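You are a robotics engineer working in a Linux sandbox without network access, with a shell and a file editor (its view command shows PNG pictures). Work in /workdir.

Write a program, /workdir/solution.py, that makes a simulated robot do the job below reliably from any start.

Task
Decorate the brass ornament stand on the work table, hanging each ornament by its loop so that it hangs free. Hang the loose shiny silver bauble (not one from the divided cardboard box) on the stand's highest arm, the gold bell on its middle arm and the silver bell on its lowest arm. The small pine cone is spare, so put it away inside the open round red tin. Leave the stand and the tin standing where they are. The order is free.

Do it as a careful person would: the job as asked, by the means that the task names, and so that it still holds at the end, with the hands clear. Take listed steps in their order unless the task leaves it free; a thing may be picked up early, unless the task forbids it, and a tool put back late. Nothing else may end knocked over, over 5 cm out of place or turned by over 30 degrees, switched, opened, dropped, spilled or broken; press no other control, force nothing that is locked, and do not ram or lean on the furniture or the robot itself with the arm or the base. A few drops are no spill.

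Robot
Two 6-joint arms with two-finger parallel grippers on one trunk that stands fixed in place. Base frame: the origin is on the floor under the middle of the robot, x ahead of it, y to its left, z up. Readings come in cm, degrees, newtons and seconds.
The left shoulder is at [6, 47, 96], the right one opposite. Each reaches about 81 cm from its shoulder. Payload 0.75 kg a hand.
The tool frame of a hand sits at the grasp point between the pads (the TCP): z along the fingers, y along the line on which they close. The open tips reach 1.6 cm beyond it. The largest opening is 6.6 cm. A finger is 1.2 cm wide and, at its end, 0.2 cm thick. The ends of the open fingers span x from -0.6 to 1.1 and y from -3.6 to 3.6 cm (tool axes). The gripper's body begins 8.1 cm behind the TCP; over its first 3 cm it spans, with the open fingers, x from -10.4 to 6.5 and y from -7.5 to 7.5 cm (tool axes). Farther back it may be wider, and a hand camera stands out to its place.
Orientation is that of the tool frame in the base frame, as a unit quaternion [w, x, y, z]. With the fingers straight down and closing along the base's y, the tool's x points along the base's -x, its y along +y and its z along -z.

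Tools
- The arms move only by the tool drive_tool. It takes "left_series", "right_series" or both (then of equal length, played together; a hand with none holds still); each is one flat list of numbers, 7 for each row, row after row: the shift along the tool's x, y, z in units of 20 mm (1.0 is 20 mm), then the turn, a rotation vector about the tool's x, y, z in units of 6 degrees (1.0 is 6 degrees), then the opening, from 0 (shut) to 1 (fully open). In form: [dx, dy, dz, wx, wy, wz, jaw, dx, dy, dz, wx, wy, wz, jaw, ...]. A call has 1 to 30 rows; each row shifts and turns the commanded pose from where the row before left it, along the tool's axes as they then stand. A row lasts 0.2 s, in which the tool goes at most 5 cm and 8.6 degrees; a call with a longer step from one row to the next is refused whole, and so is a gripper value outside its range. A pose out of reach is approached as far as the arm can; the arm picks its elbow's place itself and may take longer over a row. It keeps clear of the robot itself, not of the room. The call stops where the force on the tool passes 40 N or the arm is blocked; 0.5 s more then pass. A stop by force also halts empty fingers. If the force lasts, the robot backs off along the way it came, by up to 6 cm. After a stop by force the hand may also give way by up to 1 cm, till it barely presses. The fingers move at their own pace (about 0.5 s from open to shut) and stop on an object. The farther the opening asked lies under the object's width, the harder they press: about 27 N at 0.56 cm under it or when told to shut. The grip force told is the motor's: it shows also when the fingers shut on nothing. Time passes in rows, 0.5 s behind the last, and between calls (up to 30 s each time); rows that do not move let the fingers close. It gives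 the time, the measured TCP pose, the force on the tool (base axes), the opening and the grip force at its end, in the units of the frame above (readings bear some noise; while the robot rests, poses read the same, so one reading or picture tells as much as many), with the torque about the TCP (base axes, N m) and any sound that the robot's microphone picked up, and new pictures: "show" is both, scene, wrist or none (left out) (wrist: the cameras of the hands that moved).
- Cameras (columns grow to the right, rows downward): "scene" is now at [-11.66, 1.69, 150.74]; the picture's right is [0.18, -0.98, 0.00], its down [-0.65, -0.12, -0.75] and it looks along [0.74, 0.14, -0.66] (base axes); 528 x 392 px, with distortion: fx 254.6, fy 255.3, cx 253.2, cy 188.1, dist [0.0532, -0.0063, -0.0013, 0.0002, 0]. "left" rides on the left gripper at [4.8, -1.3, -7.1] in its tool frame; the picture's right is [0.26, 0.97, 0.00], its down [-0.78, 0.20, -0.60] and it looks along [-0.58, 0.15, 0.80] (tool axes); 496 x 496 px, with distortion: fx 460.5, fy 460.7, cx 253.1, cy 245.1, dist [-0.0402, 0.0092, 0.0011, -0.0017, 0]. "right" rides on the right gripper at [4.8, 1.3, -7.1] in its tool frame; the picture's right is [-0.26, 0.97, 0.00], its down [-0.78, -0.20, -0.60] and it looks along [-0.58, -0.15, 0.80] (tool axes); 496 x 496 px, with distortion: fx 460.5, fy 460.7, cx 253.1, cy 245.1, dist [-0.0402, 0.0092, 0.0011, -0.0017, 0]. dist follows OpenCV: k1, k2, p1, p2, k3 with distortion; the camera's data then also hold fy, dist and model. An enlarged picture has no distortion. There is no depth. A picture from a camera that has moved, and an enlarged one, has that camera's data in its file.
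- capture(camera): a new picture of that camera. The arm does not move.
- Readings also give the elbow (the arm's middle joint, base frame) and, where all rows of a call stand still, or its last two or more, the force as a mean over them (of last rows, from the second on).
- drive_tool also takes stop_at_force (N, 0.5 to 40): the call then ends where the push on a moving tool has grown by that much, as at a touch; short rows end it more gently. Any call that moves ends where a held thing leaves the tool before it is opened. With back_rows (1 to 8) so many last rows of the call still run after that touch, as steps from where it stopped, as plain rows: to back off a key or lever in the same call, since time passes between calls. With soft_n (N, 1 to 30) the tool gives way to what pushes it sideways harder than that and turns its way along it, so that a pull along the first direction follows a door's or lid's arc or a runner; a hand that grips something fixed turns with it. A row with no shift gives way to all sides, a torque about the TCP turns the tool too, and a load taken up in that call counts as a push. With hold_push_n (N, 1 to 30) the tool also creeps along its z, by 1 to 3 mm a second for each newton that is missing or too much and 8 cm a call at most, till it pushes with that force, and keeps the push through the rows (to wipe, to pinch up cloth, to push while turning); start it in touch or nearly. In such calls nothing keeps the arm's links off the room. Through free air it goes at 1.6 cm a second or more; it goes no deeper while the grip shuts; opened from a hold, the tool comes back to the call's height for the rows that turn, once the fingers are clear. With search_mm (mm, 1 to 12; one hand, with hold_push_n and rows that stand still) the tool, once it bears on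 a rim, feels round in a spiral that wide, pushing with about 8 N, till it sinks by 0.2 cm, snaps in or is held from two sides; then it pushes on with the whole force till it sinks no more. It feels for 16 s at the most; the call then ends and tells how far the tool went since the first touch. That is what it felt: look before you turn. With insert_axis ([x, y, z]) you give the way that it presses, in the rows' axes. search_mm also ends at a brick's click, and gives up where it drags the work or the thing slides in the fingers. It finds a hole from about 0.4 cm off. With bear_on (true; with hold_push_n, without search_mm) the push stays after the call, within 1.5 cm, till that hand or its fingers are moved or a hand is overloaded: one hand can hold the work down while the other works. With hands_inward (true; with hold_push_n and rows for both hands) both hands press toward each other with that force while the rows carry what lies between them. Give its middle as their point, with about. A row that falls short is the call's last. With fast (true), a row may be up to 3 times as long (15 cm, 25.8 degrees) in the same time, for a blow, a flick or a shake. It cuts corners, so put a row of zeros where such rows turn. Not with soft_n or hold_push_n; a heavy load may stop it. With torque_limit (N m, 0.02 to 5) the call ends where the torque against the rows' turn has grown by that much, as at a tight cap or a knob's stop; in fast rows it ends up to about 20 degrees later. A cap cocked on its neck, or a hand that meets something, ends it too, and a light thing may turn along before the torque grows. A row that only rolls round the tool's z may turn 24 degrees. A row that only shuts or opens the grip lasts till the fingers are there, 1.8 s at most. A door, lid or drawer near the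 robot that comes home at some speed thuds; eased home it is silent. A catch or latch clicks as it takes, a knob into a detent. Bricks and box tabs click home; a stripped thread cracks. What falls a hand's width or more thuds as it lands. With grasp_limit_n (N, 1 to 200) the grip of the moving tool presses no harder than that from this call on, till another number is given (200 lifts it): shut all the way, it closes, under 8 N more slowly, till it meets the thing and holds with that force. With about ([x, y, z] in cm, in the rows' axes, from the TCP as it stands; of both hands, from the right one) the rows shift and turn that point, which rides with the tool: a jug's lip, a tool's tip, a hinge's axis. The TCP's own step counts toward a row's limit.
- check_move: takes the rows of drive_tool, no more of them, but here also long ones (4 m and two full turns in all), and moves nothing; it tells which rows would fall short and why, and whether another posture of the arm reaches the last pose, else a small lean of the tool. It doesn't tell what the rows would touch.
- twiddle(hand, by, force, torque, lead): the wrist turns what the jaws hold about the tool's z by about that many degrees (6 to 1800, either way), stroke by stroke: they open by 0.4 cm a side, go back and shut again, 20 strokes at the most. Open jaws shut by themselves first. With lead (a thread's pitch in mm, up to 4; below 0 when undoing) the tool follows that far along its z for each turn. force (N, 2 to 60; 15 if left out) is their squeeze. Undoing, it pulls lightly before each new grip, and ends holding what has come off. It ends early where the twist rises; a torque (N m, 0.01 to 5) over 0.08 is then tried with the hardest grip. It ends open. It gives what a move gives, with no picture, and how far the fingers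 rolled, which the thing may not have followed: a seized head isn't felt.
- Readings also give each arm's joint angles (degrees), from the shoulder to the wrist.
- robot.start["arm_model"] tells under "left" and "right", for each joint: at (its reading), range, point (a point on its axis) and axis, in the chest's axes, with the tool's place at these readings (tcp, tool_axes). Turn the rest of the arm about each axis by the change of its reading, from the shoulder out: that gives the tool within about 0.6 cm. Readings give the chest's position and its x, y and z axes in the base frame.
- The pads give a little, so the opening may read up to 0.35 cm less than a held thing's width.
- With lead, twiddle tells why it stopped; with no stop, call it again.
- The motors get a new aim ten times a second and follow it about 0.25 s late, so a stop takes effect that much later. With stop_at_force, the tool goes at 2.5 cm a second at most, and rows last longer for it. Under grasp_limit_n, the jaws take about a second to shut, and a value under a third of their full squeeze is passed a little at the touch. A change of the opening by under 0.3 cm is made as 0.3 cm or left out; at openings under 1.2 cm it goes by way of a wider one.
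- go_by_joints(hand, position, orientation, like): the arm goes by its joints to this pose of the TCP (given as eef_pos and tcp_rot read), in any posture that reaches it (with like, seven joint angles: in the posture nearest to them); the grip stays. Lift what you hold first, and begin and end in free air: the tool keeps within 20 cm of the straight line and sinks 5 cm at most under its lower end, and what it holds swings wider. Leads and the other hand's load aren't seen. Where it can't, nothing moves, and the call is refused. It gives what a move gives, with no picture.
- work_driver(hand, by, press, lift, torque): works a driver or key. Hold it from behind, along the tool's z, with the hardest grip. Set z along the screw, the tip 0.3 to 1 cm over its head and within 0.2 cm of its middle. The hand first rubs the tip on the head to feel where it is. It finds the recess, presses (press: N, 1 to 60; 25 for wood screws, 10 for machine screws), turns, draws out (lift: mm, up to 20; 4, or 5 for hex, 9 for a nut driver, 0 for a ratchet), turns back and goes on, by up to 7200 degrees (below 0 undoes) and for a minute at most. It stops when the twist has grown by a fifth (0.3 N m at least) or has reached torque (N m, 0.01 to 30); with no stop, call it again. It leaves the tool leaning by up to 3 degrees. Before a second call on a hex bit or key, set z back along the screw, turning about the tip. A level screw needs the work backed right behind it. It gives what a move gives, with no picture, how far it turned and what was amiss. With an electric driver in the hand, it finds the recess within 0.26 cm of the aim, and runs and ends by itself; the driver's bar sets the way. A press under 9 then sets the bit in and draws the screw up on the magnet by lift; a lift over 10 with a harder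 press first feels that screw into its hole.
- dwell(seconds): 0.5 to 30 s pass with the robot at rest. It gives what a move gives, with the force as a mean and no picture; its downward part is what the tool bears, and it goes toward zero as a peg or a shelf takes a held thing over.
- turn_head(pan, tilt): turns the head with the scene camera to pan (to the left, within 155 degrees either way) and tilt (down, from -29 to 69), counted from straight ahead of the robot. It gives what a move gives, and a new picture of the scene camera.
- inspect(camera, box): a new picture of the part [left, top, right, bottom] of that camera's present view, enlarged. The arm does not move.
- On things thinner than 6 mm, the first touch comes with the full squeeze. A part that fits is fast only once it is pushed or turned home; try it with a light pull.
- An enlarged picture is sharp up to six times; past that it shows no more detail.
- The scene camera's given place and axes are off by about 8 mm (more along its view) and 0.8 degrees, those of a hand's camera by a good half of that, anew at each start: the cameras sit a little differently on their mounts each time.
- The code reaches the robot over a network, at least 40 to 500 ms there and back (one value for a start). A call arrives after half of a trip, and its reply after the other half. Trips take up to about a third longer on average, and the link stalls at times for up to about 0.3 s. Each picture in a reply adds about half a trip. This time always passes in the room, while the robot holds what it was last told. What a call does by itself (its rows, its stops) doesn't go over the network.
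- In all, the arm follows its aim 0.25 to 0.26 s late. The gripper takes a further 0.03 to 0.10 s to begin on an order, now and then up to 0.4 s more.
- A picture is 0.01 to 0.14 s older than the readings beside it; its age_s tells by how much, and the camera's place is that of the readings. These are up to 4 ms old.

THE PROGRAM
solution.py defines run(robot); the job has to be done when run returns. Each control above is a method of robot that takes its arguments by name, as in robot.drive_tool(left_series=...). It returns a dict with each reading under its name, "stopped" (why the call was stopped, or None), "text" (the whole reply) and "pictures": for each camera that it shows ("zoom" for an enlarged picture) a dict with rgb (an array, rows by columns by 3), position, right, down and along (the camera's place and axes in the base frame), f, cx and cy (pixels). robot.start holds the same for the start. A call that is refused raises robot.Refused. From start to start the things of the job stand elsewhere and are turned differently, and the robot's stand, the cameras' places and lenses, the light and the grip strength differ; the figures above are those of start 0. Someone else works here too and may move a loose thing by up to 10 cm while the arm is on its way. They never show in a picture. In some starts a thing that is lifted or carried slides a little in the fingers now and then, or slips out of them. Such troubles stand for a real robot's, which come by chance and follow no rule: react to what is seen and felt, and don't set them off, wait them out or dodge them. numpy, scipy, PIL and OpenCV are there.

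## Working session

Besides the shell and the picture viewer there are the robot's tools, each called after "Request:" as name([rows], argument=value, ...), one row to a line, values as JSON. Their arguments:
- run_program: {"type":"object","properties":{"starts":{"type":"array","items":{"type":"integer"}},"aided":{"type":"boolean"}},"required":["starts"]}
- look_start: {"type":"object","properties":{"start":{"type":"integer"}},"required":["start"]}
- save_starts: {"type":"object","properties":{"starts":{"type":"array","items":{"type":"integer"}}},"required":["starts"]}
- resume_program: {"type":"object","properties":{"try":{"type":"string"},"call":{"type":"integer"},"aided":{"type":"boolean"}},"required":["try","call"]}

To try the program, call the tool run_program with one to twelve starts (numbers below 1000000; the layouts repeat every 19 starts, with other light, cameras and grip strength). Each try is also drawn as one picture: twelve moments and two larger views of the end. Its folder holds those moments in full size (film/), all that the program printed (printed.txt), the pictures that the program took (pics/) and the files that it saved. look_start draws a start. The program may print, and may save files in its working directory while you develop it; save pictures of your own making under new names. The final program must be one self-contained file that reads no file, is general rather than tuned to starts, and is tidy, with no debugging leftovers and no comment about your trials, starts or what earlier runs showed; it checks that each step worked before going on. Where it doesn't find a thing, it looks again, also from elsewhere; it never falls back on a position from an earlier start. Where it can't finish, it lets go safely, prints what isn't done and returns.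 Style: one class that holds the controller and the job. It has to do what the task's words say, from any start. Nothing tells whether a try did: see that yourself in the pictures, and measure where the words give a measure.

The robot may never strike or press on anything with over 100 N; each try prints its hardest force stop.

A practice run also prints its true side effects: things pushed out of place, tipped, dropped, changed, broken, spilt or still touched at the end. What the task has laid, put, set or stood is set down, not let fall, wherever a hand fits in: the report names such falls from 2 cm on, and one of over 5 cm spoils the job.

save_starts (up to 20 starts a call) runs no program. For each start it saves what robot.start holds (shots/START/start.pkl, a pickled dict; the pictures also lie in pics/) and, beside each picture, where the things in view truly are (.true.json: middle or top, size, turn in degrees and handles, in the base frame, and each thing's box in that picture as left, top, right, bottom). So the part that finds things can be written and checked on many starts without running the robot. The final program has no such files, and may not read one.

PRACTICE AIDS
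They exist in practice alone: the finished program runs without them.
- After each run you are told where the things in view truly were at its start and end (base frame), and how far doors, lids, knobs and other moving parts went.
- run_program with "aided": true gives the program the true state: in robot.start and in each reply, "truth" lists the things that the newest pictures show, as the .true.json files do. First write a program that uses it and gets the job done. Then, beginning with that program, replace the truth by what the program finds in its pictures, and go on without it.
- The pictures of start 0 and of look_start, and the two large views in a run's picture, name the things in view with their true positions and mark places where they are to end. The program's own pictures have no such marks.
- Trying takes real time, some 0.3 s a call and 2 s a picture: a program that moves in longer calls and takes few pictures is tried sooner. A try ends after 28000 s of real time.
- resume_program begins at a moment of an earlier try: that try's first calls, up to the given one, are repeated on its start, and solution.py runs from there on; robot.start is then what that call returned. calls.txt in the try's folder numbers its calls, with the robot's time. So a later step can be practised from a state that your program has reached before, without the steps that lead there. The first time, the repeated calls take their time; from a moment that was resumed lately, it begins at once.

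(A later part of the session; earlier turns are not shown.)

```bash
cd /workdir; cat src/p4_vis.py
```

```text
# ---------------------------------------------------------------- pictures

OPPONENT = np.array([[1 / 3, 0.7, -0.4], [1 / 3, 0, 0.8], [1 / 3, -0.7, -0.4]], np.float32)
CONTRAST, CELL, SLACK = 0.03, 8, 0.15


def make_view(picture):
    """A picture as a pinhole view, whose pose has the axes right, down and along."""
    rgb = np.ascontiguousarray(picture['rgb'], np.uint8)
    f, cx, cy = picture['f'], picture['cx'], picture['cy']
    if 'dist' in picture:
        lens, ideal = (np.array([[f, 0, cx], [0, fy, cy], [0, 0, 1]]) for fy in (picture['fy'], f))
        maps = cv2.initUndistortRectifyMap(lens, np.array(picture['dist'], float), None, ideal, rgb.shape[1::-1],
                                           cv2.CV_32FC1)
        rgb = cv2.remap(rgb, *maps, cv2.INTER_CUBIC, borderMode=cv2.BORDER_REPLICATE)
    pose = from_axes(picture['position'], picture['right'], picture['down'], picture['along'])
    return Data(rgb=rgb, pose=frame(place_of(pose), spin_of(pose)), f=f, centre=np.array([cx, cy]), boxes=None)


def project(view, points):
    local = apply(inv(view.pose), points)
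    return view.centre + view.f * local[..., :2] / np.maximum(local[..., 2:], 1.0)


def ray(view, pixel):
    return unit(view.pose[:3, :3] @ np.r_[pixel - view.centre, view.f])


def in_sight(view, points):
    pixels = project(view, points)
    inside = ((pixels > 3) & (pixels < np.array(view.rgb.shape[1::-1]) - 4)).all(-1)
    return inside if view.boxes is None else inside & ~hidden(place_of(view.pose), points, view.boxes)


def patch(view, middle, radius, density):
    """The part of a view round a place, turned to face it and scaled to `density` pixels a cm there."""
    eye = place_of(view.pose)
    along = unit(middle - eye)
    right = unit(np.cross(view.pose[:3, 1], along))
    pose = from_axes(eye, right, np.cross(along, right), along)
    f, half = density * norm(middle - eye), int(radius * density)
    source = np.array([[view.f, 0, view.centre[0]], [0, view.f, view.centre[1]], [0, 0, 1]])
    warp = source @ (inv(view.pose) @ pose)[:3, :3] @ inv([[f, 0, half], [0, f, half], [0, 0, 1]])
    image = view.rgb.astype(np.float32)
    if view.f > f:
        image = cv2.GaussianBlur(image, (0, 0), 0.4 * view.f / f)
    size, back = (2 * half + 1,) * 2, cv2.WARP_INVERSE_MAP
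    rgb = cv2.warpPerspective(image, warp, size, flags=cv2.INTER_LINEAR | back, borderMode=cv2.BORDER_REPLICATE)
    clear = cv2.warpPerspective(np.ones(image.shape[:2], np.uint8), warp, size, flags=cv2.INTER_NEAREST | back)
    return Data(rgb=rgb, tones=cv2.GaussianBlur(np.log(rgb + 25) @ OPPONENT, (0, 0), 0.7), pose=pose, f=f, whole=view,
                centre=np.array([half, half], float), clear=cv2.erode(clear, np.ones((5, 5), np.uint8)), maps=None,
                lines=None)


def sample(image, pixels):
    flat = np.asarray(pixels, np.float32).reshape(len(pixels), -1, 2)
    values = cv2.remap(image, flat, None, cv2.INTER_LINEAR, borderMode=cv2.BORDER_REPLICATE)
    return values.reshape(pixels.shape[:-1] + image.shape[2:])


# ---------------------------------------------------------------- outlines

def beside_ball(shape, points, eye):
    """Whether points, from the middle of a shape's ball, show clear of it: on a mirror, any wire seems to fit."""
    sight = unit(points - eye)
    return not shape.ball or norm(points - sight * (points * sight).sum(-1, keepdims=True), axis=-1) > shape.ball + 0.25


def outline(shape, eye):
    """Points, tangents and rod radii (0 at a plain edge) of what an eye sees of a shape, in the shape's frame."""
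    bearing, distance = np.arctan2(eye[1], eye[0]), np.hypot(eye[0], eye[1]) + 1e-6
    profile, sides = shape.profile, np.diff(shape.profile, axis=0)
    normals = unit(sides[:, ::-1] * [1, -1])
    facing = normals[:, 0] * profile[:-1, 0] - normals[:, 1] * (eye[2] - profile[:-1, 1])
    limits = np.arccos(np.clip(facing / (np.maximum(normals[:, 0], 1e-6) * distance), -1, 1))
    points, tangents = [], []
    for start, side, limit in zip(profile, sides, limits):
        count = round(norm(side) / shape.pitch)
        if 0 < limit < np.pi and count and start[0] + side[0] / 2 > 0.1:
            along = start + np.outer((np.arange(count) + 0.5) / count, side)
            for angle in (bearing - limit, bearing + limit):
                spread = np.array([[np.cos(angle), np.sin(angle), 0], Z])
                points.append(along @ spread)
                tangents.append(np.tile(unit(side) @ spread, (count, 1)))
    for index, (radius, height) in enumerate(profile[1:-1], 1):
        low, high = sorted(limits[index - 1:index + 1])
        low = 0 if index in shape.creases else low
        convex = sides[index - 1, 0] * sides[index, 1] > sides[index - 1, 1] * sides[index, 0]
        count = round((high - low) * radius / shape.pitch) if convex else 0
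        angle = low + (np.arange(count) + 0.5) / max(count, 1) * (high - low)
        angle = bearing + np.r_[angle, -angle]
        points.append(np.column_stack([radius * np.cos(angle), radius * np.sin(angle), height + 0 * angle]))
        tangents.append(np.column_stack([-np.sin(angle), np.cos(angle), 0 * angle]))
    if shape.ball:
        towards, sine = unit(eye), min(shape.ball / norm(eye), 0.95)
        across = unit(np.cross(towards, [0.31, 0.52, 0.79]))
        rim = circle(72) @ [across, np.cross(towards, across), towards]
        points.append(shape.ball * (sine * towards + np.sqrt(1 - sine ** 2) * rim))
        tangents.append(np.cross(towards, rim))
    points, tangents = np.vstack(points + [shape.wires[0]]), np.vstack(tangents + [shape.wires[1]])
    radii = np.r_[np.zeros(len(points) - len(shape.wires[2])), shape.wires[2]]
    sight = points[:, None] + unit(eye - points)[:, None] * np.linspace(0.4, 8, 20)[:, None]
    wall = np.interp(sight[..., 2], profile[:, 1], profile[:, 0], left=0, right=0)
    inside = (np.hypot(sight[..., 0], sight[..., 1]) < wall - 0.06) | (norm(sight, axis=-1) < (shape.ball or 0) - 0.06)
    seen = ~inside.any(1) & ((radii == 0) | beside_ball(shape, points, eye))
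    return points[seen], tangents[seen], radii[seen]


def drawn(part, shape, pose):
    """The outline in a patch: points, pixels, unit normals, half widths (0 at a plain edge) and what is in sight."""
    eye = place_of(part.pose)
    points, tangents, radii = outline(shape, apply(inv(pose), eye))
    points, ahead = apply(pose, points), apply(pose, points + 0.05 * tangents)
    pixels = project(part, points)
    normals = unit(project(part, ahead) - pixels + 1e-9)[:, ::-1] * [1, -1]
    widths = radii * part.f / np.maximum((points - eye) @ part.pose[:3, 2], 1)
    return points, pixels, normals, widths, in_sight(part.whole, points)


def edge_maps(part):
    """How clearly an edge of each of eight directions passes near each pixel; clutter counts nothing."""
    if part.maps is None:
        dx, dy = (cv2.Sobel(part.tones, cv2.CV_32F, *order, scale=1 / 8) for order in ((1, 0), (0, 1)))
        xx, xy, yy = (cv2.GaussianBlur((a * b).sum(-1), (0, 0), 0.8) for a, b in ((dx, dx), (dx, dy), (dy, dy)))
        total, maps = xx + yy, []
        gain = np.sqrt(total) / (np.sqrt(total) + CONTRAST) * part.clear
        for angle in np.arange(8) * np.pi / 4:
            agreement = ((xx - yy) * np.float32(np.cos(angle)) + 2 * xy * np.float32(np.sin(angle))) / (total + 1e-7)
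            maps.append(cv2.dilate(gain * np.maximum(agreement, 0) ** 2, np.ones((3, 3), np.uint8)))
        mean = np.mean(maps, 0)
        part.maps = [cv2.GaussianBlur(layer - mean, (0, 0), 0.8) for layer in maps]
    return part.maps


def slide(part, shape, pose, reach):
    """Slides an outline over a patch by up to `reach` pixels; gives the best score and its pixel shift."""
    _, pixels, normals, widths, _ = drawn(part, shape, pose)
    thick = widths > 2
    flank = (widths * thick)[:, None] * normals
    pixels, normals = np.vstack([pixels + flank, (pixels - flank)[thick]]), np.vstack([normals, normals[thick]])
    layers = np.round(np.arctan2(normals[:, 1], normals[:, 0]) * 8 / np.pi).astype(int) % 8
    maps, size = edge_maps(part), len(part.tones)
    total = np.zeros((2 * reach + 1,) * 2, np.float32)
    for (x, y), layer in zip(np.round(pixels).astype(int) - reach, layers):
        left, top, right, bottom = max(x, 0), max(y, 0), min(x + len(total), size), min(y + len(total), size)
        if left < right and top < bottom:
            total[top - y:bottom - y, left - x:right - x] += maps[layer][top:bottom, left:right]
    _, score, _, where = cv2.minMaxLoc(total)
    return score / max(len(pixels), 1), np.array(where, float) - reach


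def edge_profiles(part, pixels, normals, widths, offsets):
    """The strength (0 to 1) of the expected edge, rod or wire at offsets along each normal."""
    across = normals[:, None, None]
    along = across[..., ::-1] * [1, -1] * np.array([-1.5, 0, 1.5])[:, None]

    def slope(shift):
        spots = pixels[:, None, None] + across * (offsets + shift[:, None])[:, :, None, None] + along
        return (sample(part.tones, spots + 0.6 * across) - sample(part.tones, spots - 0.6 * across)).mean(2) / 1.2

    half = np.where(widths > 0, np.maximum(widths, 1.2), 0)
    near, far = slope(-half), slope(half)
    pair = np.sqrt(norm(near, axis=-1) * norm(far, axis=-1))
    ridge = np.sqrt(np.maximum(-(near * far).sum(-1), 0))
    strength = np.where(((widths > 0) & (widths < 2))[:, None], ridge, pair)
    return strength / (strength + CONTRAST)


def openness(part, poses):
    """What a loop's match is worth: one that is seen edge on fits any straight line."""
    return np.minimum(0.4 + 2 * np.abs(poses[..., :3, 1] @ part.pose[:3, 2]), 1)


def loop_scores(part, shape, poses):
    """How well the loop lies on thin lines in a patch, for each of many poses."""
    span, across = np.arange(len(part.tones)) - part.centre[0], circle(16)[:8, :2]
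    along = across[:, ::-1] * [1, -1]
    if part.lines is None:
        maps = [edge_profiles(part, part.centre + np.outer(span, tangent), np.tile(normal, (len(span), 1)),
                              np.ones(len(span)), span) for normal, tangent in zip(across, along)]
        maps = [np.clip(2.5 * cv2.dilate(layer, np.ones((1, 3), np.uint8)) - 0.5, 0, 1) for layer in maps]
        part.lines = np.array([layer - cv2.blur(layer, (21, 5)) for layer in maps])
    points, places = shape.wires[0][::2] @ poses[:, :3, :3].swapaxes(1, 2), poses[:, None, :3, 3]
    pixels, clear = project(part, points + places) - part.centre, beside_ball(shape, points, place_of(part.pose) - places)
    sides = np.roll(pixels, -1, 1) - np.roll(pixels, 1, 1)
    layers = np.round(np.arctan2(sides[..., 0], -sides[..., 1]) * 8 / np.pi).astype(int) % 8
    rows, columns = (np.clip((pixels * axes[layers]).sum(-1) + len(span) / 2, 0, len(span) - 1).astype(int)
                     for axes in (along, across))
    return (clear * part.lines[layers, rows, columns]).mean(1) * openness(part, poses)


def match_edges(part, shape, pose, reach):
    """For each outline point: its pixel distance to the nearest edge, that edge's strength, how the distance
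    changes with the pose, whether it belongs to a wire, and what it is worth (nothing where it is out of sight)."""
    points, pixels, normals, widths, visible = drawn(part, shape, pose)
    offsets = np.arange(-2 * reach - 1, 2 * reach + 1.1, 0.5)
    strength = edge_profiles(part, pixels, normals, widths, offsets)
    before, here, after = strength[:, :-2], strength[:, 1:-1], strength[:, 2:]
    peaks = here * ((here >= before) & (here > after))
    best = np.arange(len(points)), np.argmax(peaks * np.exp(-0.5 * (offsets[1:-1] / reach) ** 2), 1)
    bend = np.minimum(before[best] + after[best] - 2 * here[best], -1e-6)
    errors = offsets[1:-1][best[1]] + np.clip(0.25 * (before[best] - after[best]) / bend, -0.25, 0.25)
    local = apply(inv(part.pose), points)
    depth = np.maximum(local[:, 2:], 1)
    slopes = np.hstack([normals, -(normals * local[:, :2]).sum(1, keepdims=True) / depth]) * part.f / depth
    slopes = slopes @ part.pose[:3, :3].T
    rows = np.hstack([slopes, np.cross(points - apply(pose, shape.middle), slopes)])
    worth = visible * np.where(widths > 0, openness(part, pose) if shape.loop else 1, 1)
    return errors, peaks[best] * visible, rows, widths > 0, worth


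def fit(parts, shape, pose, expected, deviations):
    """Draws a pose onto the edges in one or two patches, held to an expected one by six deviations (shift, turn).
    The second patch may be out of line with the first by a little slack.

    Gives the pose, its covariance, a score, the share of the outline that is in sight, the share of that which lies
    on edges, and that share for the wires alone, in the patch that shows them best."""
    weight, slack = np.diag(np.r_[deviations, [SLACK] * 3] ** -2), np.zeros(3)
    for reach in (6, 4, 3, 2, 1.5, 1.2, 1.2):
        matches = [match_edges(part, shape, frame(index * slack) @ pose, reach) for index, part in enumerate(parts)]
        errors, strength, rows, wire, worth = (np.concatenate(column) for column in zip(*matches))
        second = np.arange(len(rows)) >= len(matches[0][0])
        rows = np.hstack([rows, rows[:, :3] * second[:, None]])
        strayed, step = np.r_[difference(pose, expected, shape.middle), slack], np.zeros(9)
        for _ in range(4):
            weights = strength ** 2 / (1 + ((errors - rows @ step) / (0.45 * reach)) ** 2) ** 2
            normal = rows.T @ (rows * weights[:, None]) + weight
            step = np.linalg.solve(normal, rows.T @ (weights * errors) - weight @ strayed)
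        pose, slack = frame(step[:3]) @ around(apply(pose, shape.middle), step[3:6]) @ pose, slack + step[6:]
    support = worth * np.clip(strength * 2.5 - 0.5, 0, 1) * np.exp(-0.5 * (errors / 0.8) ** 2)
    count = np.sum(~wire) + len(parts) * len(shape.wires[0])
    return Data(pose=pose, covariance=inv(normal)[:6, :6], parts=parts, shape=shape, slack=slack,
                score=(support - (0.2 + 0.15 * wire) * worth).sum() / count - 0.004 * strayed @ weight @ strayed,
                seen=np.mean(worth > 0), share=support.sum() / (worth.sum() + 5),
                wire_share=max(support[own].sum() / (worth[own].sum() + 5) for own in (wire & second, wire & ~second)))


def turn_loop(found, expected, deviations):
    """Tries a fit's loop in the directions that the body's outline does not tell apart; gives the best fit."""
    leans = found.pose @ found.shape.leans
    if expected is None:
        leans = leans[np.abs(leans[:, 2, 2] - found.pose[2, 2]) < 0.15]
    else:
        leans = leans[leans[:, :3, 2] @ found.pose[:3, 2] > np.cos(3 * deviations[5])]
    poses = (leans[:, None] @ about(Z, np.arange(-90, 90, 10) * DEGREE)).reshape(-1, 4, 4)

    def turns(pose):
        return np.arccos(np.clip(np.einsum('...ij,ij', poses[:, :3, :3], pose[:3, :3]) / 2 - 0.5, -1, 1))

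    scores, fits = -0.05 * turns(found.pose), []
    for index, part in enumerate(found.parts):
        scores += loop_scores(part, found.shape, frame(index * found.slack) @ poses)
    for _ in range(2 + len(found.parts)):
        pose = poses[np.argmax(scores)]
        scores[turns(pose) < 15 * DEGREE] = -np.inf
        fits.append(fit(found.parts, found.shape, pose, pose if expected is None else expected, deviations))
    return max(fits + [found], key=lambda each: each.score + 0.02 * (each is found))


def candidates(view, shape, guesses, reach, density, resting):
    """Slides each guess over a view by up to `reach` cm; gives the resulting (score, pose) pairs, best first.

    Resting things keep their height; others swing round the eye, as they would if the camera were turned."""
    eye, middles = place_of(view.pose), apply(guesses, shape.middle)
    part = patch(view, middles.mean(0), shape.size + reach + norm(np.ptp(middles, axis=0)) / 2, density)
    found = []
    for guess, middle in zip(guesses, middles):
        score, shift = slide(part, shape, guess, round(reach * density))
        line = ray(part, project(part, middle) + shift)
        if resting and line[2] < -0.15:
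            found.append((score, frame(eye + line * (middle[2] - eye[2]) / line[2] - middle) @ guess))
        else:
            found.append((score, around(eye, np.cross(unit(middle - eye), line)) @ guess))
    return sorted(found, key=lambda pair: -pair[0])


def locate(views, shape, guesses, reach, density, deviations, expected=None, tries=4):
    """The best fit of a shape near the guesses. With no expected pose, it is taken to rest as they do."""
    fits = []
    for view in views:
        for _, pose in candidates(view, shape, guesses, reach, max(density / 2, 4), expected is None)[:tries]:
            parts = [patch(each, apply(pose, shape.middle), shape.size + 1.5, density) for each in views]
            fits.append(fit(parts, shape, pose, pose if expected is None else expected, deviations))
    found = max(fits, key=lambda each: each.score)
    unsure = shape.loop and deviations[5] > 5 * DEGREE
    return turn_loop(found, expected, deviations) if unsure and found.share > 0.25 else found


def resting_deviations(pose):
    return spread([3, 3, 0.25], [1, 1, 30] if pose[2, 2] > 0.9 else 10)


def resting_at(shape, rests, spot):
    """Resting poses, moved so that the shape's middle is above a spot on the table."""
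    return frame(spot - apply(rests, shape.middle) * [1, 1, 0]) @ rests


def grounded(shape, pose):
    """The pose, raised or lowered until the shape's body touches the height zero."""
    rims = shape.profile @ [-norm(pose[2, :2]), pose[2, 2]]
    return frame(-(pose[2, 3] + min(rims.min(), -(shape.ball or 0))) * Z) @ pose


def locate_resting(view, shape, spot, reach, density, last=None):
    """The best fit of a shape that rests near a spot in any of its ways. Most likely, it rests as in its last pose,
    or else in its first way."""
    ways = shape.rests if last is None else [grounded(shape, last)[None]] + shape.rests
    fits = [locate([view], shape, resting_at(shape, rests, spot), reach, density, resting_deviations(rests[0]), tries=2)
            for rests in ways]
    return fits[np.argmax([found.score - 0.04 * index for index, found in enumerate(fits)])]


def blindness(eyes, shape, pose, shun):
    """A cost for eyes that see a shape's loop edge on or against its body, or are near those to be shunned."""
    _, facing, along = np.abs(unit(apply(pose, shape.loop * Z) - eyes) @ pose[:3, :3]).T
    return (8 * np.maximum(0.8 - facing, 0) ** 2 + (40 if shape.ball else 10) * np.maximum(along - 0.6, 0) ** 2
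            + sum(6 * np.exp(-((eyes - eye) ** 2).sum(1) / 150) for eye in shun))


def is_clear(found):
    return found.seen > 0.5 and found.share > (0.5 if found.wire_share > 0.5 or not found.shape.loop else 0.6)


def tint(view, shape, pose):
    """By how much a shape's body is brighter, warmer and greener than what lies round it."""
    part = patch(view, apply(pose, shape.middle), shape.size + 3, 6)
    _, pixels, _, widths, _ = drawn(part, shape, pose)
    body = cv2.fillConvexPoly(0 * part.clear, cv2.convexHull(pixels[widths == 0].round().astype(np.int32)), 1)
    inside, outside = (cv2.distanceTransform(mask, cv2.DIST_L2, 3) for mask in (body, 1 - body))
    return np.median(part.tones[inside > 2], 0) - np.median(part.tones[outside > 4], 0)


def has_tint(view, thing, pose):
    colour = tint(view, thing.shape, pose)
    return np.all((thing.tints[0] < colour) & (colour < thing.tints[1]))


def is_filled(view, tin):
    """Whether something that is not red shows in the opening of the tin."""
    points = apply(tin, np.vstack([radius * circle(round(12 * radius)) for radius in np.arange(0.5, 4.6, 0.5)]) + 5.4 * Z)
    part = patch(view, apply(tin, TIN.middle), TIN.size + 1, 8)
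    return np.mean(in_sight(view, points) & (sample(part.tones, project(part, points))[:, 2] > -0.15)) > 0.08


def search(view, shape, spots, guesses, plausible, ground):
    """The best plausible fit of a resting shape within a cell's reach of the spots that are in sight, or None."""
    density, tried, fits = min(shape.density, 10), [], []
    hits = [hit for spot in spots[in_sight(view, spots + shape.middle / 2)]
            for hit in candidates(view, shape, resting_at(shape, guesses, spot), 0.6 * CELL, min(density, 8), True)[:1]]
    for _, pose in sorted(hits, key=lambda hit: -hit[0])[:30]:
        spot = np.r_[apply(pose, shape.middle)[:2], spots[0, 2]]
        if len(tried) < 4 and all(norm(spot - other) > 3 for other in tried) and plausible(pose):
            tried.append(spot)
            found = locate_resting(view, shape, ground(spot), 2.5, density)
            if is_clear(found) and plausible(found.pose):
                fits.append(found)
    return max(fits, key=lambda found: found.score, default=None)
```

```bash
cd /workdir; cat src/p5_job.py src/p6_find.py
```

```text
# ---------------------------------------------------------------- the job

OFFSETS = {'left': slice(0, 6), 'right': slice(6, 12)}
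MOUNTS = {'left': slice(12, 18), 'right': slice(18, 24), 'scene': slice(24, 30)}
STAND_POSE, WOBBLE = slice(30, 34), slice(34, 40)
WORKPLACE, NUDGE = np.array([55.0, 0, 84]), np.array([0.15, 0.15, 0, DEGREE])
HANG_AT, ENTRY_AT, HANG_DEPTH = 7.3, 13.5, LOOP_RADIUS - WIRE_RADIUS - ROD_RADIUS
THREAD_HEIGHT, RELEASE_HEIGHT = 0.4, 0.5 - HANG_DEPTH
APPROACH, NEAR, LIFT, GRIP_FORCE = 6.5, 4.5, 7.0, 14
TRAVEL_PACE, CARRY_PACE, FINE_PACE = 4.0, 3.0, 0.8
MOST_TRIES, DIRECT_COST = 9, 20


class Decorator:
    """The controller and the job. A step that fails raises RuntimeError, and the thing is tried afresh."""

    def __init__(self, robot):
        self.robot, self.reading = robot, dict(robot.start)
        self.command, self.held = dict.fromkeys(OTHER), dict.fromkeys(OTHER)
        self.jaw, self.in_step = dict.fromkeys(OTHER, FULL_OPENING), dict.fromkeys(OTHER, False)
        self.rising = {hand: np.zeros(6, int) for hand in OTHER}
        self.extra_lag = {hand: np.zeros((2, 6)) for hand in OTHER}
        self.mount = {hand: inv(self.read_tool(hand)) @ make_view(robot.start['pictures'][hand]).pose for hand in OTHER}
        self.scene = make_view(robot.start['pictures']['scene'])
        joint_deviations = np.radians([1.2, 1.2, 1.5, 3, 3, 3])
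        self.covariance = np.diag(np.r_[joint_deviations, joint_deviations, spread(0.45, 0.5), spread(0.45, 0.5),
                                        spread(1.0, 0.8), 0, 0, 1.0, 0, np.zeros(6)] ** 2)
        self.state = np.zeros(40)
        self.state[STAND_POSE] = 0, 0, TABLE_HEIGHT, 0
        self.stand_found, self.homes = False, []
        self.tin, *self.ornaments = self.things = [
            Data(name=name, shape=shape, arm=arm, tints=tints, pose=None, placed=False, done=False, tries=0)
            for name, shape, arm, *tints in THINGS]

    # ------------------------------------------------------------ readings and the calibrated model

    def call(self, control, **arguments):
        try:
            reply = getattr(self.robot, control)(**arguments)
        except self.robot.Refused as refusal:
            raise RuntimeError(f'{control} was refused: {refusal}') from refusal
        self.reading.update(reply)
        return reply

    def read_tool(self, hand):
        quaternion = np.roll(self.reading[f'{hand}_tcp_rot'], -1)
        return frame(self.reading[f'{hand}_eef_pos'], Rotation.from_quat(quaternion).as_rotvec())

    def joints(self, hand):
        return solve(hand, self.read_tool(hand))

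    def opening(self, hand):
        return self.reading[f'{hand}_gripper_width']

    def true_joints(self, hand, joints=None):
        return (self.joints(hand) if joints is None else joints) + self.state[OFFSETS[hand]]

    def tool(self, hand, joints=None):
        return links(hand, self.true_joints(hand, joints))[2]

    def joints_for(self, hand, tool):
        return solve(hand, tool) - self.state[OFFSETS[hand]]

    def stand(self, state=None):
        x, y, z, yaw = (self.state if state is None else state)[STAND_POSE]
        return frame([x, y, z], yaw * Z)

    def table(self):
        return place_of(self.stand())[2]

    def ground(self, places):
        """The spots below places, on the table or on the foot of the stand."""
        foot = np.interp(norm(places[..., :2] - place_of(self.stand())[:2], axis=-1), (1.6, 6, 9), (1.8, 1, 0))
        return places * [1, 1, 0] + np.multiply.outer(self.table() + foot, Z)

    def spot_under(self, shape, pose):
        return self.ground(apply(pose, shape.middle))

    def clutter(self, without=None):
        """Spheres for the stand and for the things that are known to rest or hang somewhere."""
        things = [thing for thing in self.things if thing.pose is not None and thing is not without]
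        return np.vstack([carried(self.stand(), STAND.solid)]
                         + [carried(thing.pose, solid_of(thing.shape)) for thing in things])

    def obstacles(self, hand, without=None):
        return np.vstack([TRUNK, arm_balls(OTHER[hand], self.true_joints(OTHER[hand])), self.clutter(without)])

    def room(self, hand, joints, opening, spheres, load=()):
        """The clearance of an arm in each posture."""
        flat = self.true_joints(hand, joints).reshape(-1, 6)
        return np.concatenate([clearance(arm_boxes(hand, part, opening, load), spheres, self.table())
                               for part in np.array_split(flat, len(flat) // 200 + 1)]).reshape(joints.shape[:-1])

    # ------------------------------------------------------------ moving

    def jump(self, hand, joints):
        """Goes to a posture by an absolute order, after which the commanded pose is known exactly."""
        tool = links(hand, joints)[2]
        self.command[hand] = None
        reply = self.call('go_by_joints', hand=hand, position=place_of(tool).tolist(),
                          orientation=np.roll(Rotation.from_matrix(tool[:3, :3]).as_quat(), 1).tolist(),
                          like=np.insert(np.degrees(joints), 2, 0).tolist())
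        if reply['stopped']:
            raise RuntimeError(f"the {hand} arm stopped: {reply['stopped']}")
        self.command[hand], self.in_step[hand] = joints, True

    def legs(self, hand, path):
        """The lengths of a path's legs in cm, turns counted as the rows' limits weigh them."""
        tools = links(hand, path)[2]
        steps = inv(tools[..., :-1, :, :]) @ tools[..., 1:, :, :]
        turns = np.arccos(np.clip(np.trace(steps, axis1=-2, axis2=-1) / 2 - 1, -1, 1))
        return np.max([norm(place_of(steps), axis=-1), 32 * turns, 25 * np.abs(np.diff(path, axis=-2)).max(-1)], 0)

    def drive(self, hand, commands, **options):
        """Sends commanded postures as rows, with more between those far apart; gives the reason of a stop, if any."""
        path = np.vstack([self.joints(hand) if self.command[hand] is None else self.command[hand], commands])
        counts = (self.legs(hand, path) / 4.4).astype(int) + 1
        path = np.vstack([path[0]] + [np.linspace(a, b, count + 1)[1:] for a, b, count in zip(path, path[1:], counts)])
        tools = links(hand, path)[2]
        steps = inv(tools[:-1]) @ tools[1:]
        rows = np.column_stack([place_of(steps) / 2, spin_of(steps) / (6 * DEGREE),
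                                np.full(len(steps), self.jaw[hand] / FULL_OPENING)])
        for first in range(0, len(rows), 30):
            part = rows[first:first + 30]
            stop = self.call('drive_tool', **{f'{hand}_series': part.ravel().tolist()}, **options)['stopped']
            self.command[hand] = None if stop else path[first + len(part)]
            if stop:
                self.in_step[hand] = False
                return stop
        return None

    def follow(self, hand, path, pace, patience=3):
        """Eases along a path of postures. The command leads each joint by its lag, which is learnt from the result.

        Friction alone can stop a call by force, so the way is taken up again where the hand is clear of everything."""
        path = np.vstack([self.joints(hand), path])
        legs = self.legs(hand, path)
        time = np.linspace(0, 1, int(1.4 * legs.sum() / pace) + 3)
        aims = resampled(path, legs, time ** 2 * (3 - 2 * time))
        commands = []
        for index, aim in enumerate(aims):
            trend = aims[min(index + 2, len(aims) - 1)] - aims[max(index - 1, 0)]
            self.rising[hand] = np.where(np.abs(trend) > 0.05 * DEGREE, trend > 0, self.rising[hand])
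            commands.append(aim - np.choose(self.rising[hand], lag(hand, aim) + self.extra_lag[hand]))
        stop = self.drive(hand, commands + commands[-1:])
        if not stop:
            self.extra_lag[hand][self.rising[hand], range(6)] += 0.6 * (self.joints(hand) - aims[-1])
            self.extra_lag[hand] = np.clip(self.extra_lag[hand], -2.5 * DEGREE, 2.5 * DEGREE)
            return
        room = self.room(hand, self.joints(hand), self.opening(hand), self.obstacles(hand))
        if 'force' not in stop or not patience or room < 0.5:
            raise RuntimeError(f'the {hand} arm stopped: {stop}')
        self.follow(hand, aims[np.argmin(norm(aims - self.joints(hand), axis=1)):], 0.7 * pace, patience - 1)

    def settle(self, hand, tool, tolerance):
        for _ in range(3):
            if norm(place_of(self.tool(hand)) - place_of(tool)) < tolerance:
                return
            self.follow(hand, self.joints_for(hand, tool), FINE_PACE)

    def glide(self, hand, tool, pace=FINE_PACE):
        """Moves the tool along a straight line."""
        start = self.tool(hand)
        steps = np.outer(np.linspace(0, 1, 13)[1:], difference(tool, start, 0 * Z))
        path = self.joints_for(hand, frame(place_of(start) + steps[:, :3], steps[:, 3:]) @ frame(spin=spin_of(start)))
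        if np.any((path < LOWEST - 6 * DEGREE) | (path > HIGHEST + 4 * DEGREE)):
            raise RuntimeError(f'the {hand} arm cannot reach that far')
        self.follow(hand, path, pace)

    def travel(self, hand, goal, margin=3.5):
        """Moves to a posture along a curve that is bent at random until it keeps clear of everything.

        A load goes as straight as it can, so that it stays above the table."""
        start, spheres, thing = self.joints(hand), self.obstacles(hand), self.held[hand]
        load = carried(thing.grip, solid_of(thing.shape)) if thing else ()
        time = np.linspace(0, 1, 44)[:, None]
        direct = straight_way(hand, start, goal, time) if thing else start + time * (goal - start)
        line = place_of(links(hand, direct)[2])
        limits = np.min([EASY, start, goal], 0), np.max([HIGHEST, start, goal], 0)
        weights = np.hstack([3 * time * (1 - time) ** 2, 3 * time ** 2 * (1 - time)])
        random, best = np.random.default_rng(0), Data(bends=np.zeros((2, 6)), cost=np.inf)
        for turn, (scatter, count) in enumerate([(0, 1)] + [(0.5, 30), (0.25, 30), (0.12, 30)] * 5):
            bends = best.bends + scatter * random.normal(size=(count, 2, 6))
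            paths = np.clip(direct + weights @ bends, *limits)
            room = self.room(hand, paths, self.opening(hand), spheres, load)
            run = np.insert(np.cumsum(self.legs(hand, paths), 1), 0, 0, 1)
            need = np.minimum(np.minimum(room[:, :1] + 0.2 * run, room[:, -1:] + 0.2 * (run[:, -1:] - run)), margin)
            lack = ((need - room) / np.maximum(need, 1)).max(1)
            astray = norm(place_of(links(hand, paths)[2]) - line, axis=-1).mean(1) if thing else 0
            costs = 10 * np.maximum(lack - 0.1, 0) + run[:, -1] / 40 + astray / 8
            pick = np.argmin(costs)
            if costs[pick] < best.cost:
                best = Data(bends=bends[pick], cost=costs[pick], path=paths[pick], lack=lack[pick])
            if best.lack < 0.15 and turn % 3 == 0:
                break
        if best.lack > 0.5:
            raise RuntimeError(f'the {hand} arm has no free way')
        self.follow(hand, best.path[1:], CARRY_PACE if thing else TRAVEL_PACE)

    def park(self, hand):
        if np.abs(self.joints(hand) - PARKED).max() > 5 * DEGREE:
            self.travel(hand, PARKED)
        if not self.in_step[hand]:
            self.jump(hand, PARKED)

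    def set_jaw(self, hand, opening):
        self.jaw[hand] = min(opening, FULL_OPENING)
        resting = self.joints(hand) if self.command[hand] is None else self.command[hand]
        stop = self.drive(hand, [resting] * 6, grasp_limit_n=GRIP_FORCE)
        if stop:
            raise RuntimeError(f'the {hand} hand stopped: {stop}')

    # ------------------------------------------------------------ looking and calibrating

    def camera_pose(self, view, state):
        pose = view.mount @ frame(*np.split(state[MOUNTS[view.camera]], 2)) @ frame(*np.split(state[WOBBLE], 2))
        if view.camera == 'scene':
            return pose
        return links(view.camera, view.joints + state[OFFSETS[view.camera]])[2] @ pose

    def calibrated(self, view, camera):
        view.camera, view.mount = camera, self.mount.get(camera, view.pose)
        view.joints = self.joints(camera) if camera in OTHER else None
        view.pose = self.camera_pose(view, self.state)
        view.boxes = joined(*(arm_boxes(hand, self.true_joints(hand), self.opening(hand)) for hand in OTHER))
        return view

    def look(self, hand):
        return self.calibrated(make_view(self.call('capture', camera=hand)['pictures'][hand]), hand)

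    def zoom(self, middle, width, tiles=1):
        """An enlarged view from the head, `width` cm wide at a place, put together of tiles by tiles pictures."""
        size = np.array(self.scene.rgb.shape[1::-1])
        scale = np.clip(size[0] * tiles * norm(middle - place_of(self.scene.pose)) / (width * self.scene.f), tiles, 6)
        corner = np.clip(project(self.scene, middle) - size * tiles / scale / 2, 0, size * (1 - tiles / scale))
        whole = Data(rgb=np.zeros((size[1] * tiles, size[0] * tiles, 3), np.uint8), pose=self.scene.pose,
                     f=self.scene.f * scale, centre=(self.scene.centre - corner) * scale)
        for place in grid(range(tiles), range(tiles)).T:
            box = np.r_[corner + place * size / scale - 2, corner + (place + 1) * size / scale + 2]
            box = np.clip(box, 0, np.tile(size, 2)).round().astype(int).tolist()
            tile = make_view(self.call('inspect', camera='scene', box=box)['pictures']['zoom'])
            ratio = whole.f / tile.f
            warp = np.column_stack([ratio * np.eye(2), whole.centre - ratio * tile.centre])
            cv2.warpAffine(tile.rgb, warp, whole.rgb.shape[1::-1], whole.rgb, cv2.INTER_CUBIC, cv2.BORDER_TRANSPARENT)
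        return self.calibrated(whole, 'scene')

    def learn(self, view, found, model, wobble):
        """Corrects the calibration and the view by a fitted pose that model(state) should give (an iterated Kalman
        update). `wobble` is the error that this view has on its own. An unlikely fit is turned down."""
        def residual(state):
            expected = view.pose @ inv(self.camera_pose(view, state)) @ model(state)
            return difference(expected, found.pose, found.shape.middle)

        covariance, state = self.covariance.copy(), self.state
        covariance[WOBBLE, WOBBLE] = np.diag(wobble ** 2)
        noise = 2 * found.covariance + np.diag(spread(0.05, [0.15, 0.15, 0.5]) ** 2)
        for _ in range(3):
            error = residual(state)
            slopes = np.column_stack([residual(state + 1e-5 * step) - error for step in np.eye(len(state))]) / 1e-5
            error = error + slopes @ (self.state - state)
            weight = inv(slopes @ covariance @ slopes.T + noise)
            gain = covariance @ slopes.T @ weight
            state = self.state - gain @ error
        if error @ weight @ error > 45:
            return False
        view.pose = self.camera_pose(view, state)
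        self.state, self.covariance = state, covariance - gain @ slopes @ covariance
        self.state[WOBBLE] = self.covariance[WOBBLE] = self.covariance[:, WOBBLE] = 0
        if view.camera in OTHER:
            self.covariance[OFFSETS[view.camera], OFFSETS[view.camera]] += np.eye(6) * (0.05 * DEGREE) ** 2
        return True

    def learn_from_fingers(self, hand, view):
        tool, bare = self.tool(hand), altered(view, boxes=None)
        guesses = frame(np.outer(np.arange(-1.5, 1.6, 0.25), view.pose[:3, 2])) @ tool
        found = locate([bare], make_fingers(self.opening(hand)), guesses, 1.6, 30, spread(0.8, 1.5), tool)
        return found.share > 0.65 and self.learn(
            bare, found, lambda state: links(hand, view.joints + state[OFFSETS[hand]])[2], spread(0.03, 0.1))

    def learn_from_stand(self, view, roughly=False):
        """Finds the stand in a view, which may be several degrees off while an arm is known but roughly."""
        stand, along = self.stand(), view.pose[:3, 2]
        roll, depth = grid(range(-10, 11, 2), (-1.5, 0, 1.5)) if roughly else grid((-1, 0, 1), (0,))
        guesses = frame(np.outer(depth, along)) @ around(place_of(view.pose), np.outer(roll * DEGREE, along)) @ stand
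        reach, deviations = (8, spread(4, 6)) if roughly else (1.5, spread(1.5, 4))
        found = locate([view], STAND, guesses, reach, STAND.density, deviations, stand)
        wobble = spread(0.15, 0.25) if view.camera in OTHER else spread(0.1, 0.1)
        return found.share > 0.5 and found.seen > 0.15 and self.learn(view, found, self.stand, wobble)

    def viewpoints(self, hand, target, distances, slopes, margin, avoid=()):
        """Postures from which a hand's camera faces a target: their joints, eyes and costs."""
        distance, bearing, slope, roll = grid(distances, range(0, 360, 10), slopes, (-50, -25, 0, 25, 50))
        cameras = (frame(target) @ about(Z, bearing * DEGREE) @ about(Y, (90 + slope) * DEGREE)
                   @ about(Z, (90 + roll) * DEGREE) @ frame(np.outer(-distance, Z)))
        mount = self.mount[hand] @ frame(*np.split(self.state[MOUNTS[hand]], 2))
        kept, joints, costs = self.feasible(hand, [cameras @ inv(mount)], distance / 10, FULL_OPENING,
                                            np.vstack([self.obstacles(hand), *avoid]), margin, 2.0 * margin)
        if not len(kept):
            raise RuntimeError(f'the {hand} hand has no place to look from')
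        return Data(joints=joints[:, 0], eyes=place_of(cameras[kept]), costs=costs)

    def visit(self, hand, options, more_costs, margin=3.5):
        """Goes to the cheapest of the viewpoints, and gives its eye."""
        pick = np.argmin(options.costs + more_costs)
        self.travel(hand, options.joints[pick], margin)
        return options.eyes[pick]

    def calibrate(self, hand):
        """Looks at the stand from unlike postures until three views have been of use."""
        visited, useful = [], 0
        for _ in range(8):
            options = self.viewpoints(hand, apply(self.stand(), 19 * Z), (38, 44), range(0, 71, 10), 5)
            costs = sum(5 * np.exp(-((options.joints - joints) ** 2).sum(1) / 1.5) for joints in visited)
            self.visit(hand, options, costs + 0.3 * norm(options.joints - self.joints(hand), axis=1), margin=8)
            visited.append(self.joints(hand))
            view = self.look(hand)
            self.learn_from_fingers(hand, view)
            if self.learn_from_stand(self.calibrated(view, hand), roughly=True):
                useful += 1
            else:
                self.track_stand(self.zoom(WORKPLACE, 100, 2))
            if useful == 3:
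                return self.park(hand)
        raise RuntimeError(f'the {hand} hand does not see the stand')

    # ------------------------------------------------------------ finding things

    def cells(self):
        """Spots at the table's height that cover what the arms can reach."""
        spots = grid(range(24, 90, CELL), range(-48, 49, CELL), [self.table()]).T
        return spots[np.min([norm(spots - shoulder(hand), axis=1) for hand in OTHER], 0) < 84]

    def track_stand(self, view):
        """Makes sure of the stand in a view from the head, and searches for it if it is not where it was."""
        if self.stand_found and self.learn_from_stand(view):
            return True
        found = search(view, STAND, self.cells(), STAND.rests[0][::15], lambda pose: True, lambda spot: spot)
        if not found:
            return False
        for _ in range(2):
            found = locate([view], STAND, found.pose @ STAND.rests[0], 0.8, STAND.density, spread(2, [1.5, 1.5, 20]))
        if found.share < 0.55:
            return False
        before = self.stand()
        self.state[STAND_POSE] = *place_of(found.pose)[:2], self.table(), np.arctan2(found.pose[1, 0], found.pose[0, 0])
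        self.covariance[STAND_POSE, STAND_POSE] += np.diag([25, 25, 0, 0.1])
        self.learn(view, found, self.stand, spread(0.1, 0.1))
        self.stand_found = True
        for thing in self.ornaments:
            if thing.arm and thing.placed and thing.pose is not None:
                thing.pose = self.stand() @ inv(before) @ thing.pose
        return True

    def find_stand(self):
        """Turns the head until it sees the stand, and gives that view."""
        for pan, tilt in (0, 45), (0, 38), (20, 45), (-20, 45):
            self.scene = make_view(self.call('turn_head', pan=pan, tilt=tilt)['pictures']['scene'])
            view = self.zoom(apply(about(Z, pan * DEGREE), WORKPLACE), 100, 2)
            if self.track_stand(view):
                return view
        raise RuntimeError('the stand is not found')

    def crossing(self, thing, pose):
        """Where along its arm the rod's line passes the plane of the loop, and how far from the loop's middle."""
        loop = inv(self.stand() @ ARMS[thing.arm]) @ pose @ frame(thing.shape.loop * Z)
        along = place_of(loop) @ loop[:3, 1] / (loop[0, 1] + 1e-9)
        return along, norm(along * X - place_of(loop))

    def screens(self, thing):
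        """Boxes for the stand and for the other things that hang on it."""
        hung = [cubes(carried(other.pose, other.shape.solid)) for other in self.ornaments
                if other.arm and other.placed and other is not thing]
        return joined(altered(STAND.boxes, frames=self.stand() @ STAND.boxes.frames), *hung)

    def screened(self, view, thing):
        return altered(view, boxes=joined(view.boxes, self.screens(thing)))

    def find_hanging(self, view, thing):
        """The fit of an ornament that hangs free from its arm, or None."""
        arm, (along, yaw) = self.stand() @ ARMS[thing.arm], grid((4, 5.5, 7, 8.5), range(40, 141, 20))
        guesses = arm @ frame(np.outer(along, X) - (HANG_DEPTH + thing.shape.loop) * Z) @ about(Z, yaw * DEGREE)
        found = locate([view], thing.shape, guesses, 0.8, 12, spread([1, 1, 0.3], [5, 5, 25]))
        along, aside, _ = apply(inv(arm) @ found.pose, thing.shape.loop * Z)
        hangs = 3 < along < ROD_TIP[0] + 0.5 and abs(aside) < 2 and found.pose[2, 2] > 0.95
        return found if hangs and found.share > 0.55 and found.seen > 0.55 else None

    def confirm(self, view, thing):
        """Whether a view shows a thing where it was left, or the cone in the tin; notes its pose and if it is done."""
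        shape, found = thing.shape, None
        if thing.placed and thing.arm:
            found = self.find_hanging(view, thing)
        elif thing.pose is not None and not thing.placed:
            found = locate_resting(view, shape, self.spot_under(shape, thing.pose), 2.5, min(shape.density, 10),
                                   thing.pose)
            found = found if is_clear(found) and has_tint(view, thing, found.pose) else None
        if not found and shape is CONE and self.tin.pose is not None and is_filled(view, self.tin.pose):
            found, thing.placed = self.tin, True
        if found:
            thing.pose, thing.done = found.pose, thing.placed
        return bool(found)

    def seek(self, view, thing, others):
        """Whether a thing is found on the table, away from the others."""
        shape, best = thing.shape, None
        taken = [apply(other.pose, other.shape.middle) for other in others]

        def plausible(pose):
            return all(norm(apply(pose, shape.middle) - middle) > 3.5 for middle in taken) and has_tint(view, thing, pose)

        for guesses in [shape.rests[0]] + [rests[::3] for rests in shape.rests[1:]]:
            found = search(view, shape, self.cells(), guesses, plausible, self.ground)
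            if found and (not best or found.score > best.score):
                best = found
            if best and best.share > 0.62:
                break
        if best:
            thing.pose, thing.placed, thing.done = best.pose, False, False
        return bool(best)

    def examine(self, view, things, last=False):
        """Notes where the things are in a view, and gives those that it does not show. All are first sought where they
        were, so that none is mistaken for another. Hung things that are hidden are sought only in the last view."""
        views = {thing.name: self.screened(view, thing) for thing in things}
        missing = [thing for thing in things if not self.confirm(views[thing.name], thing)]
        for thing in missing[:]:
            others = [other for other in self.things if other.pose is not None and other not in missing]
            marks = apply(thing.pose, solid_of(thing.shape)[:, :3]) if thing.placed and not last else None
            if marks is None or in_sight(views[thing.name], marks).mean() > 0.7:
                if self.seek(views[thing.name], thing, others):
                    missing.remove(thing)
        return missing

    def survey(self, things):
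        """Looks for things from the head and then, for those that are still missing, from the hands."""
        overview = self.zoom(WORKPLACE, 100, 2)
        self.covariance[STAND_POSE, STAND_POSE] += np.diag(NUDGE ** 2)
        self.track_stand(overview)
        missing = self.examine(overview, things)
        for hand, target, slopes in [('left', [0, 10, 14], (20, 30, 40)), ('right', [0, -12, 5], (40, 50, 60)),
                                     ('left', [14, 14, 5], (40, 50, 60)), ('right', [14, -10, 5], (40, 50, 60))]:
            if missing:
                options = self.viewpoints(hand, place_of(self.stand()) + target, (34, 40), slopes, 4)
                self.visit(hand, options, 3 * norm(options.joints - PARKED, axis=1))
                view = self.look(hand)
                self.learn_from_stand(view)
                missing = self.examine(view, missing)
                self.park(hand)
        for thing in self.examine(overview, missing, last=True):
            thing.tries += MOST_TRIES // 2 + 1
            thing.done = False
            if not thing.placed:
                thing.pose = None
```

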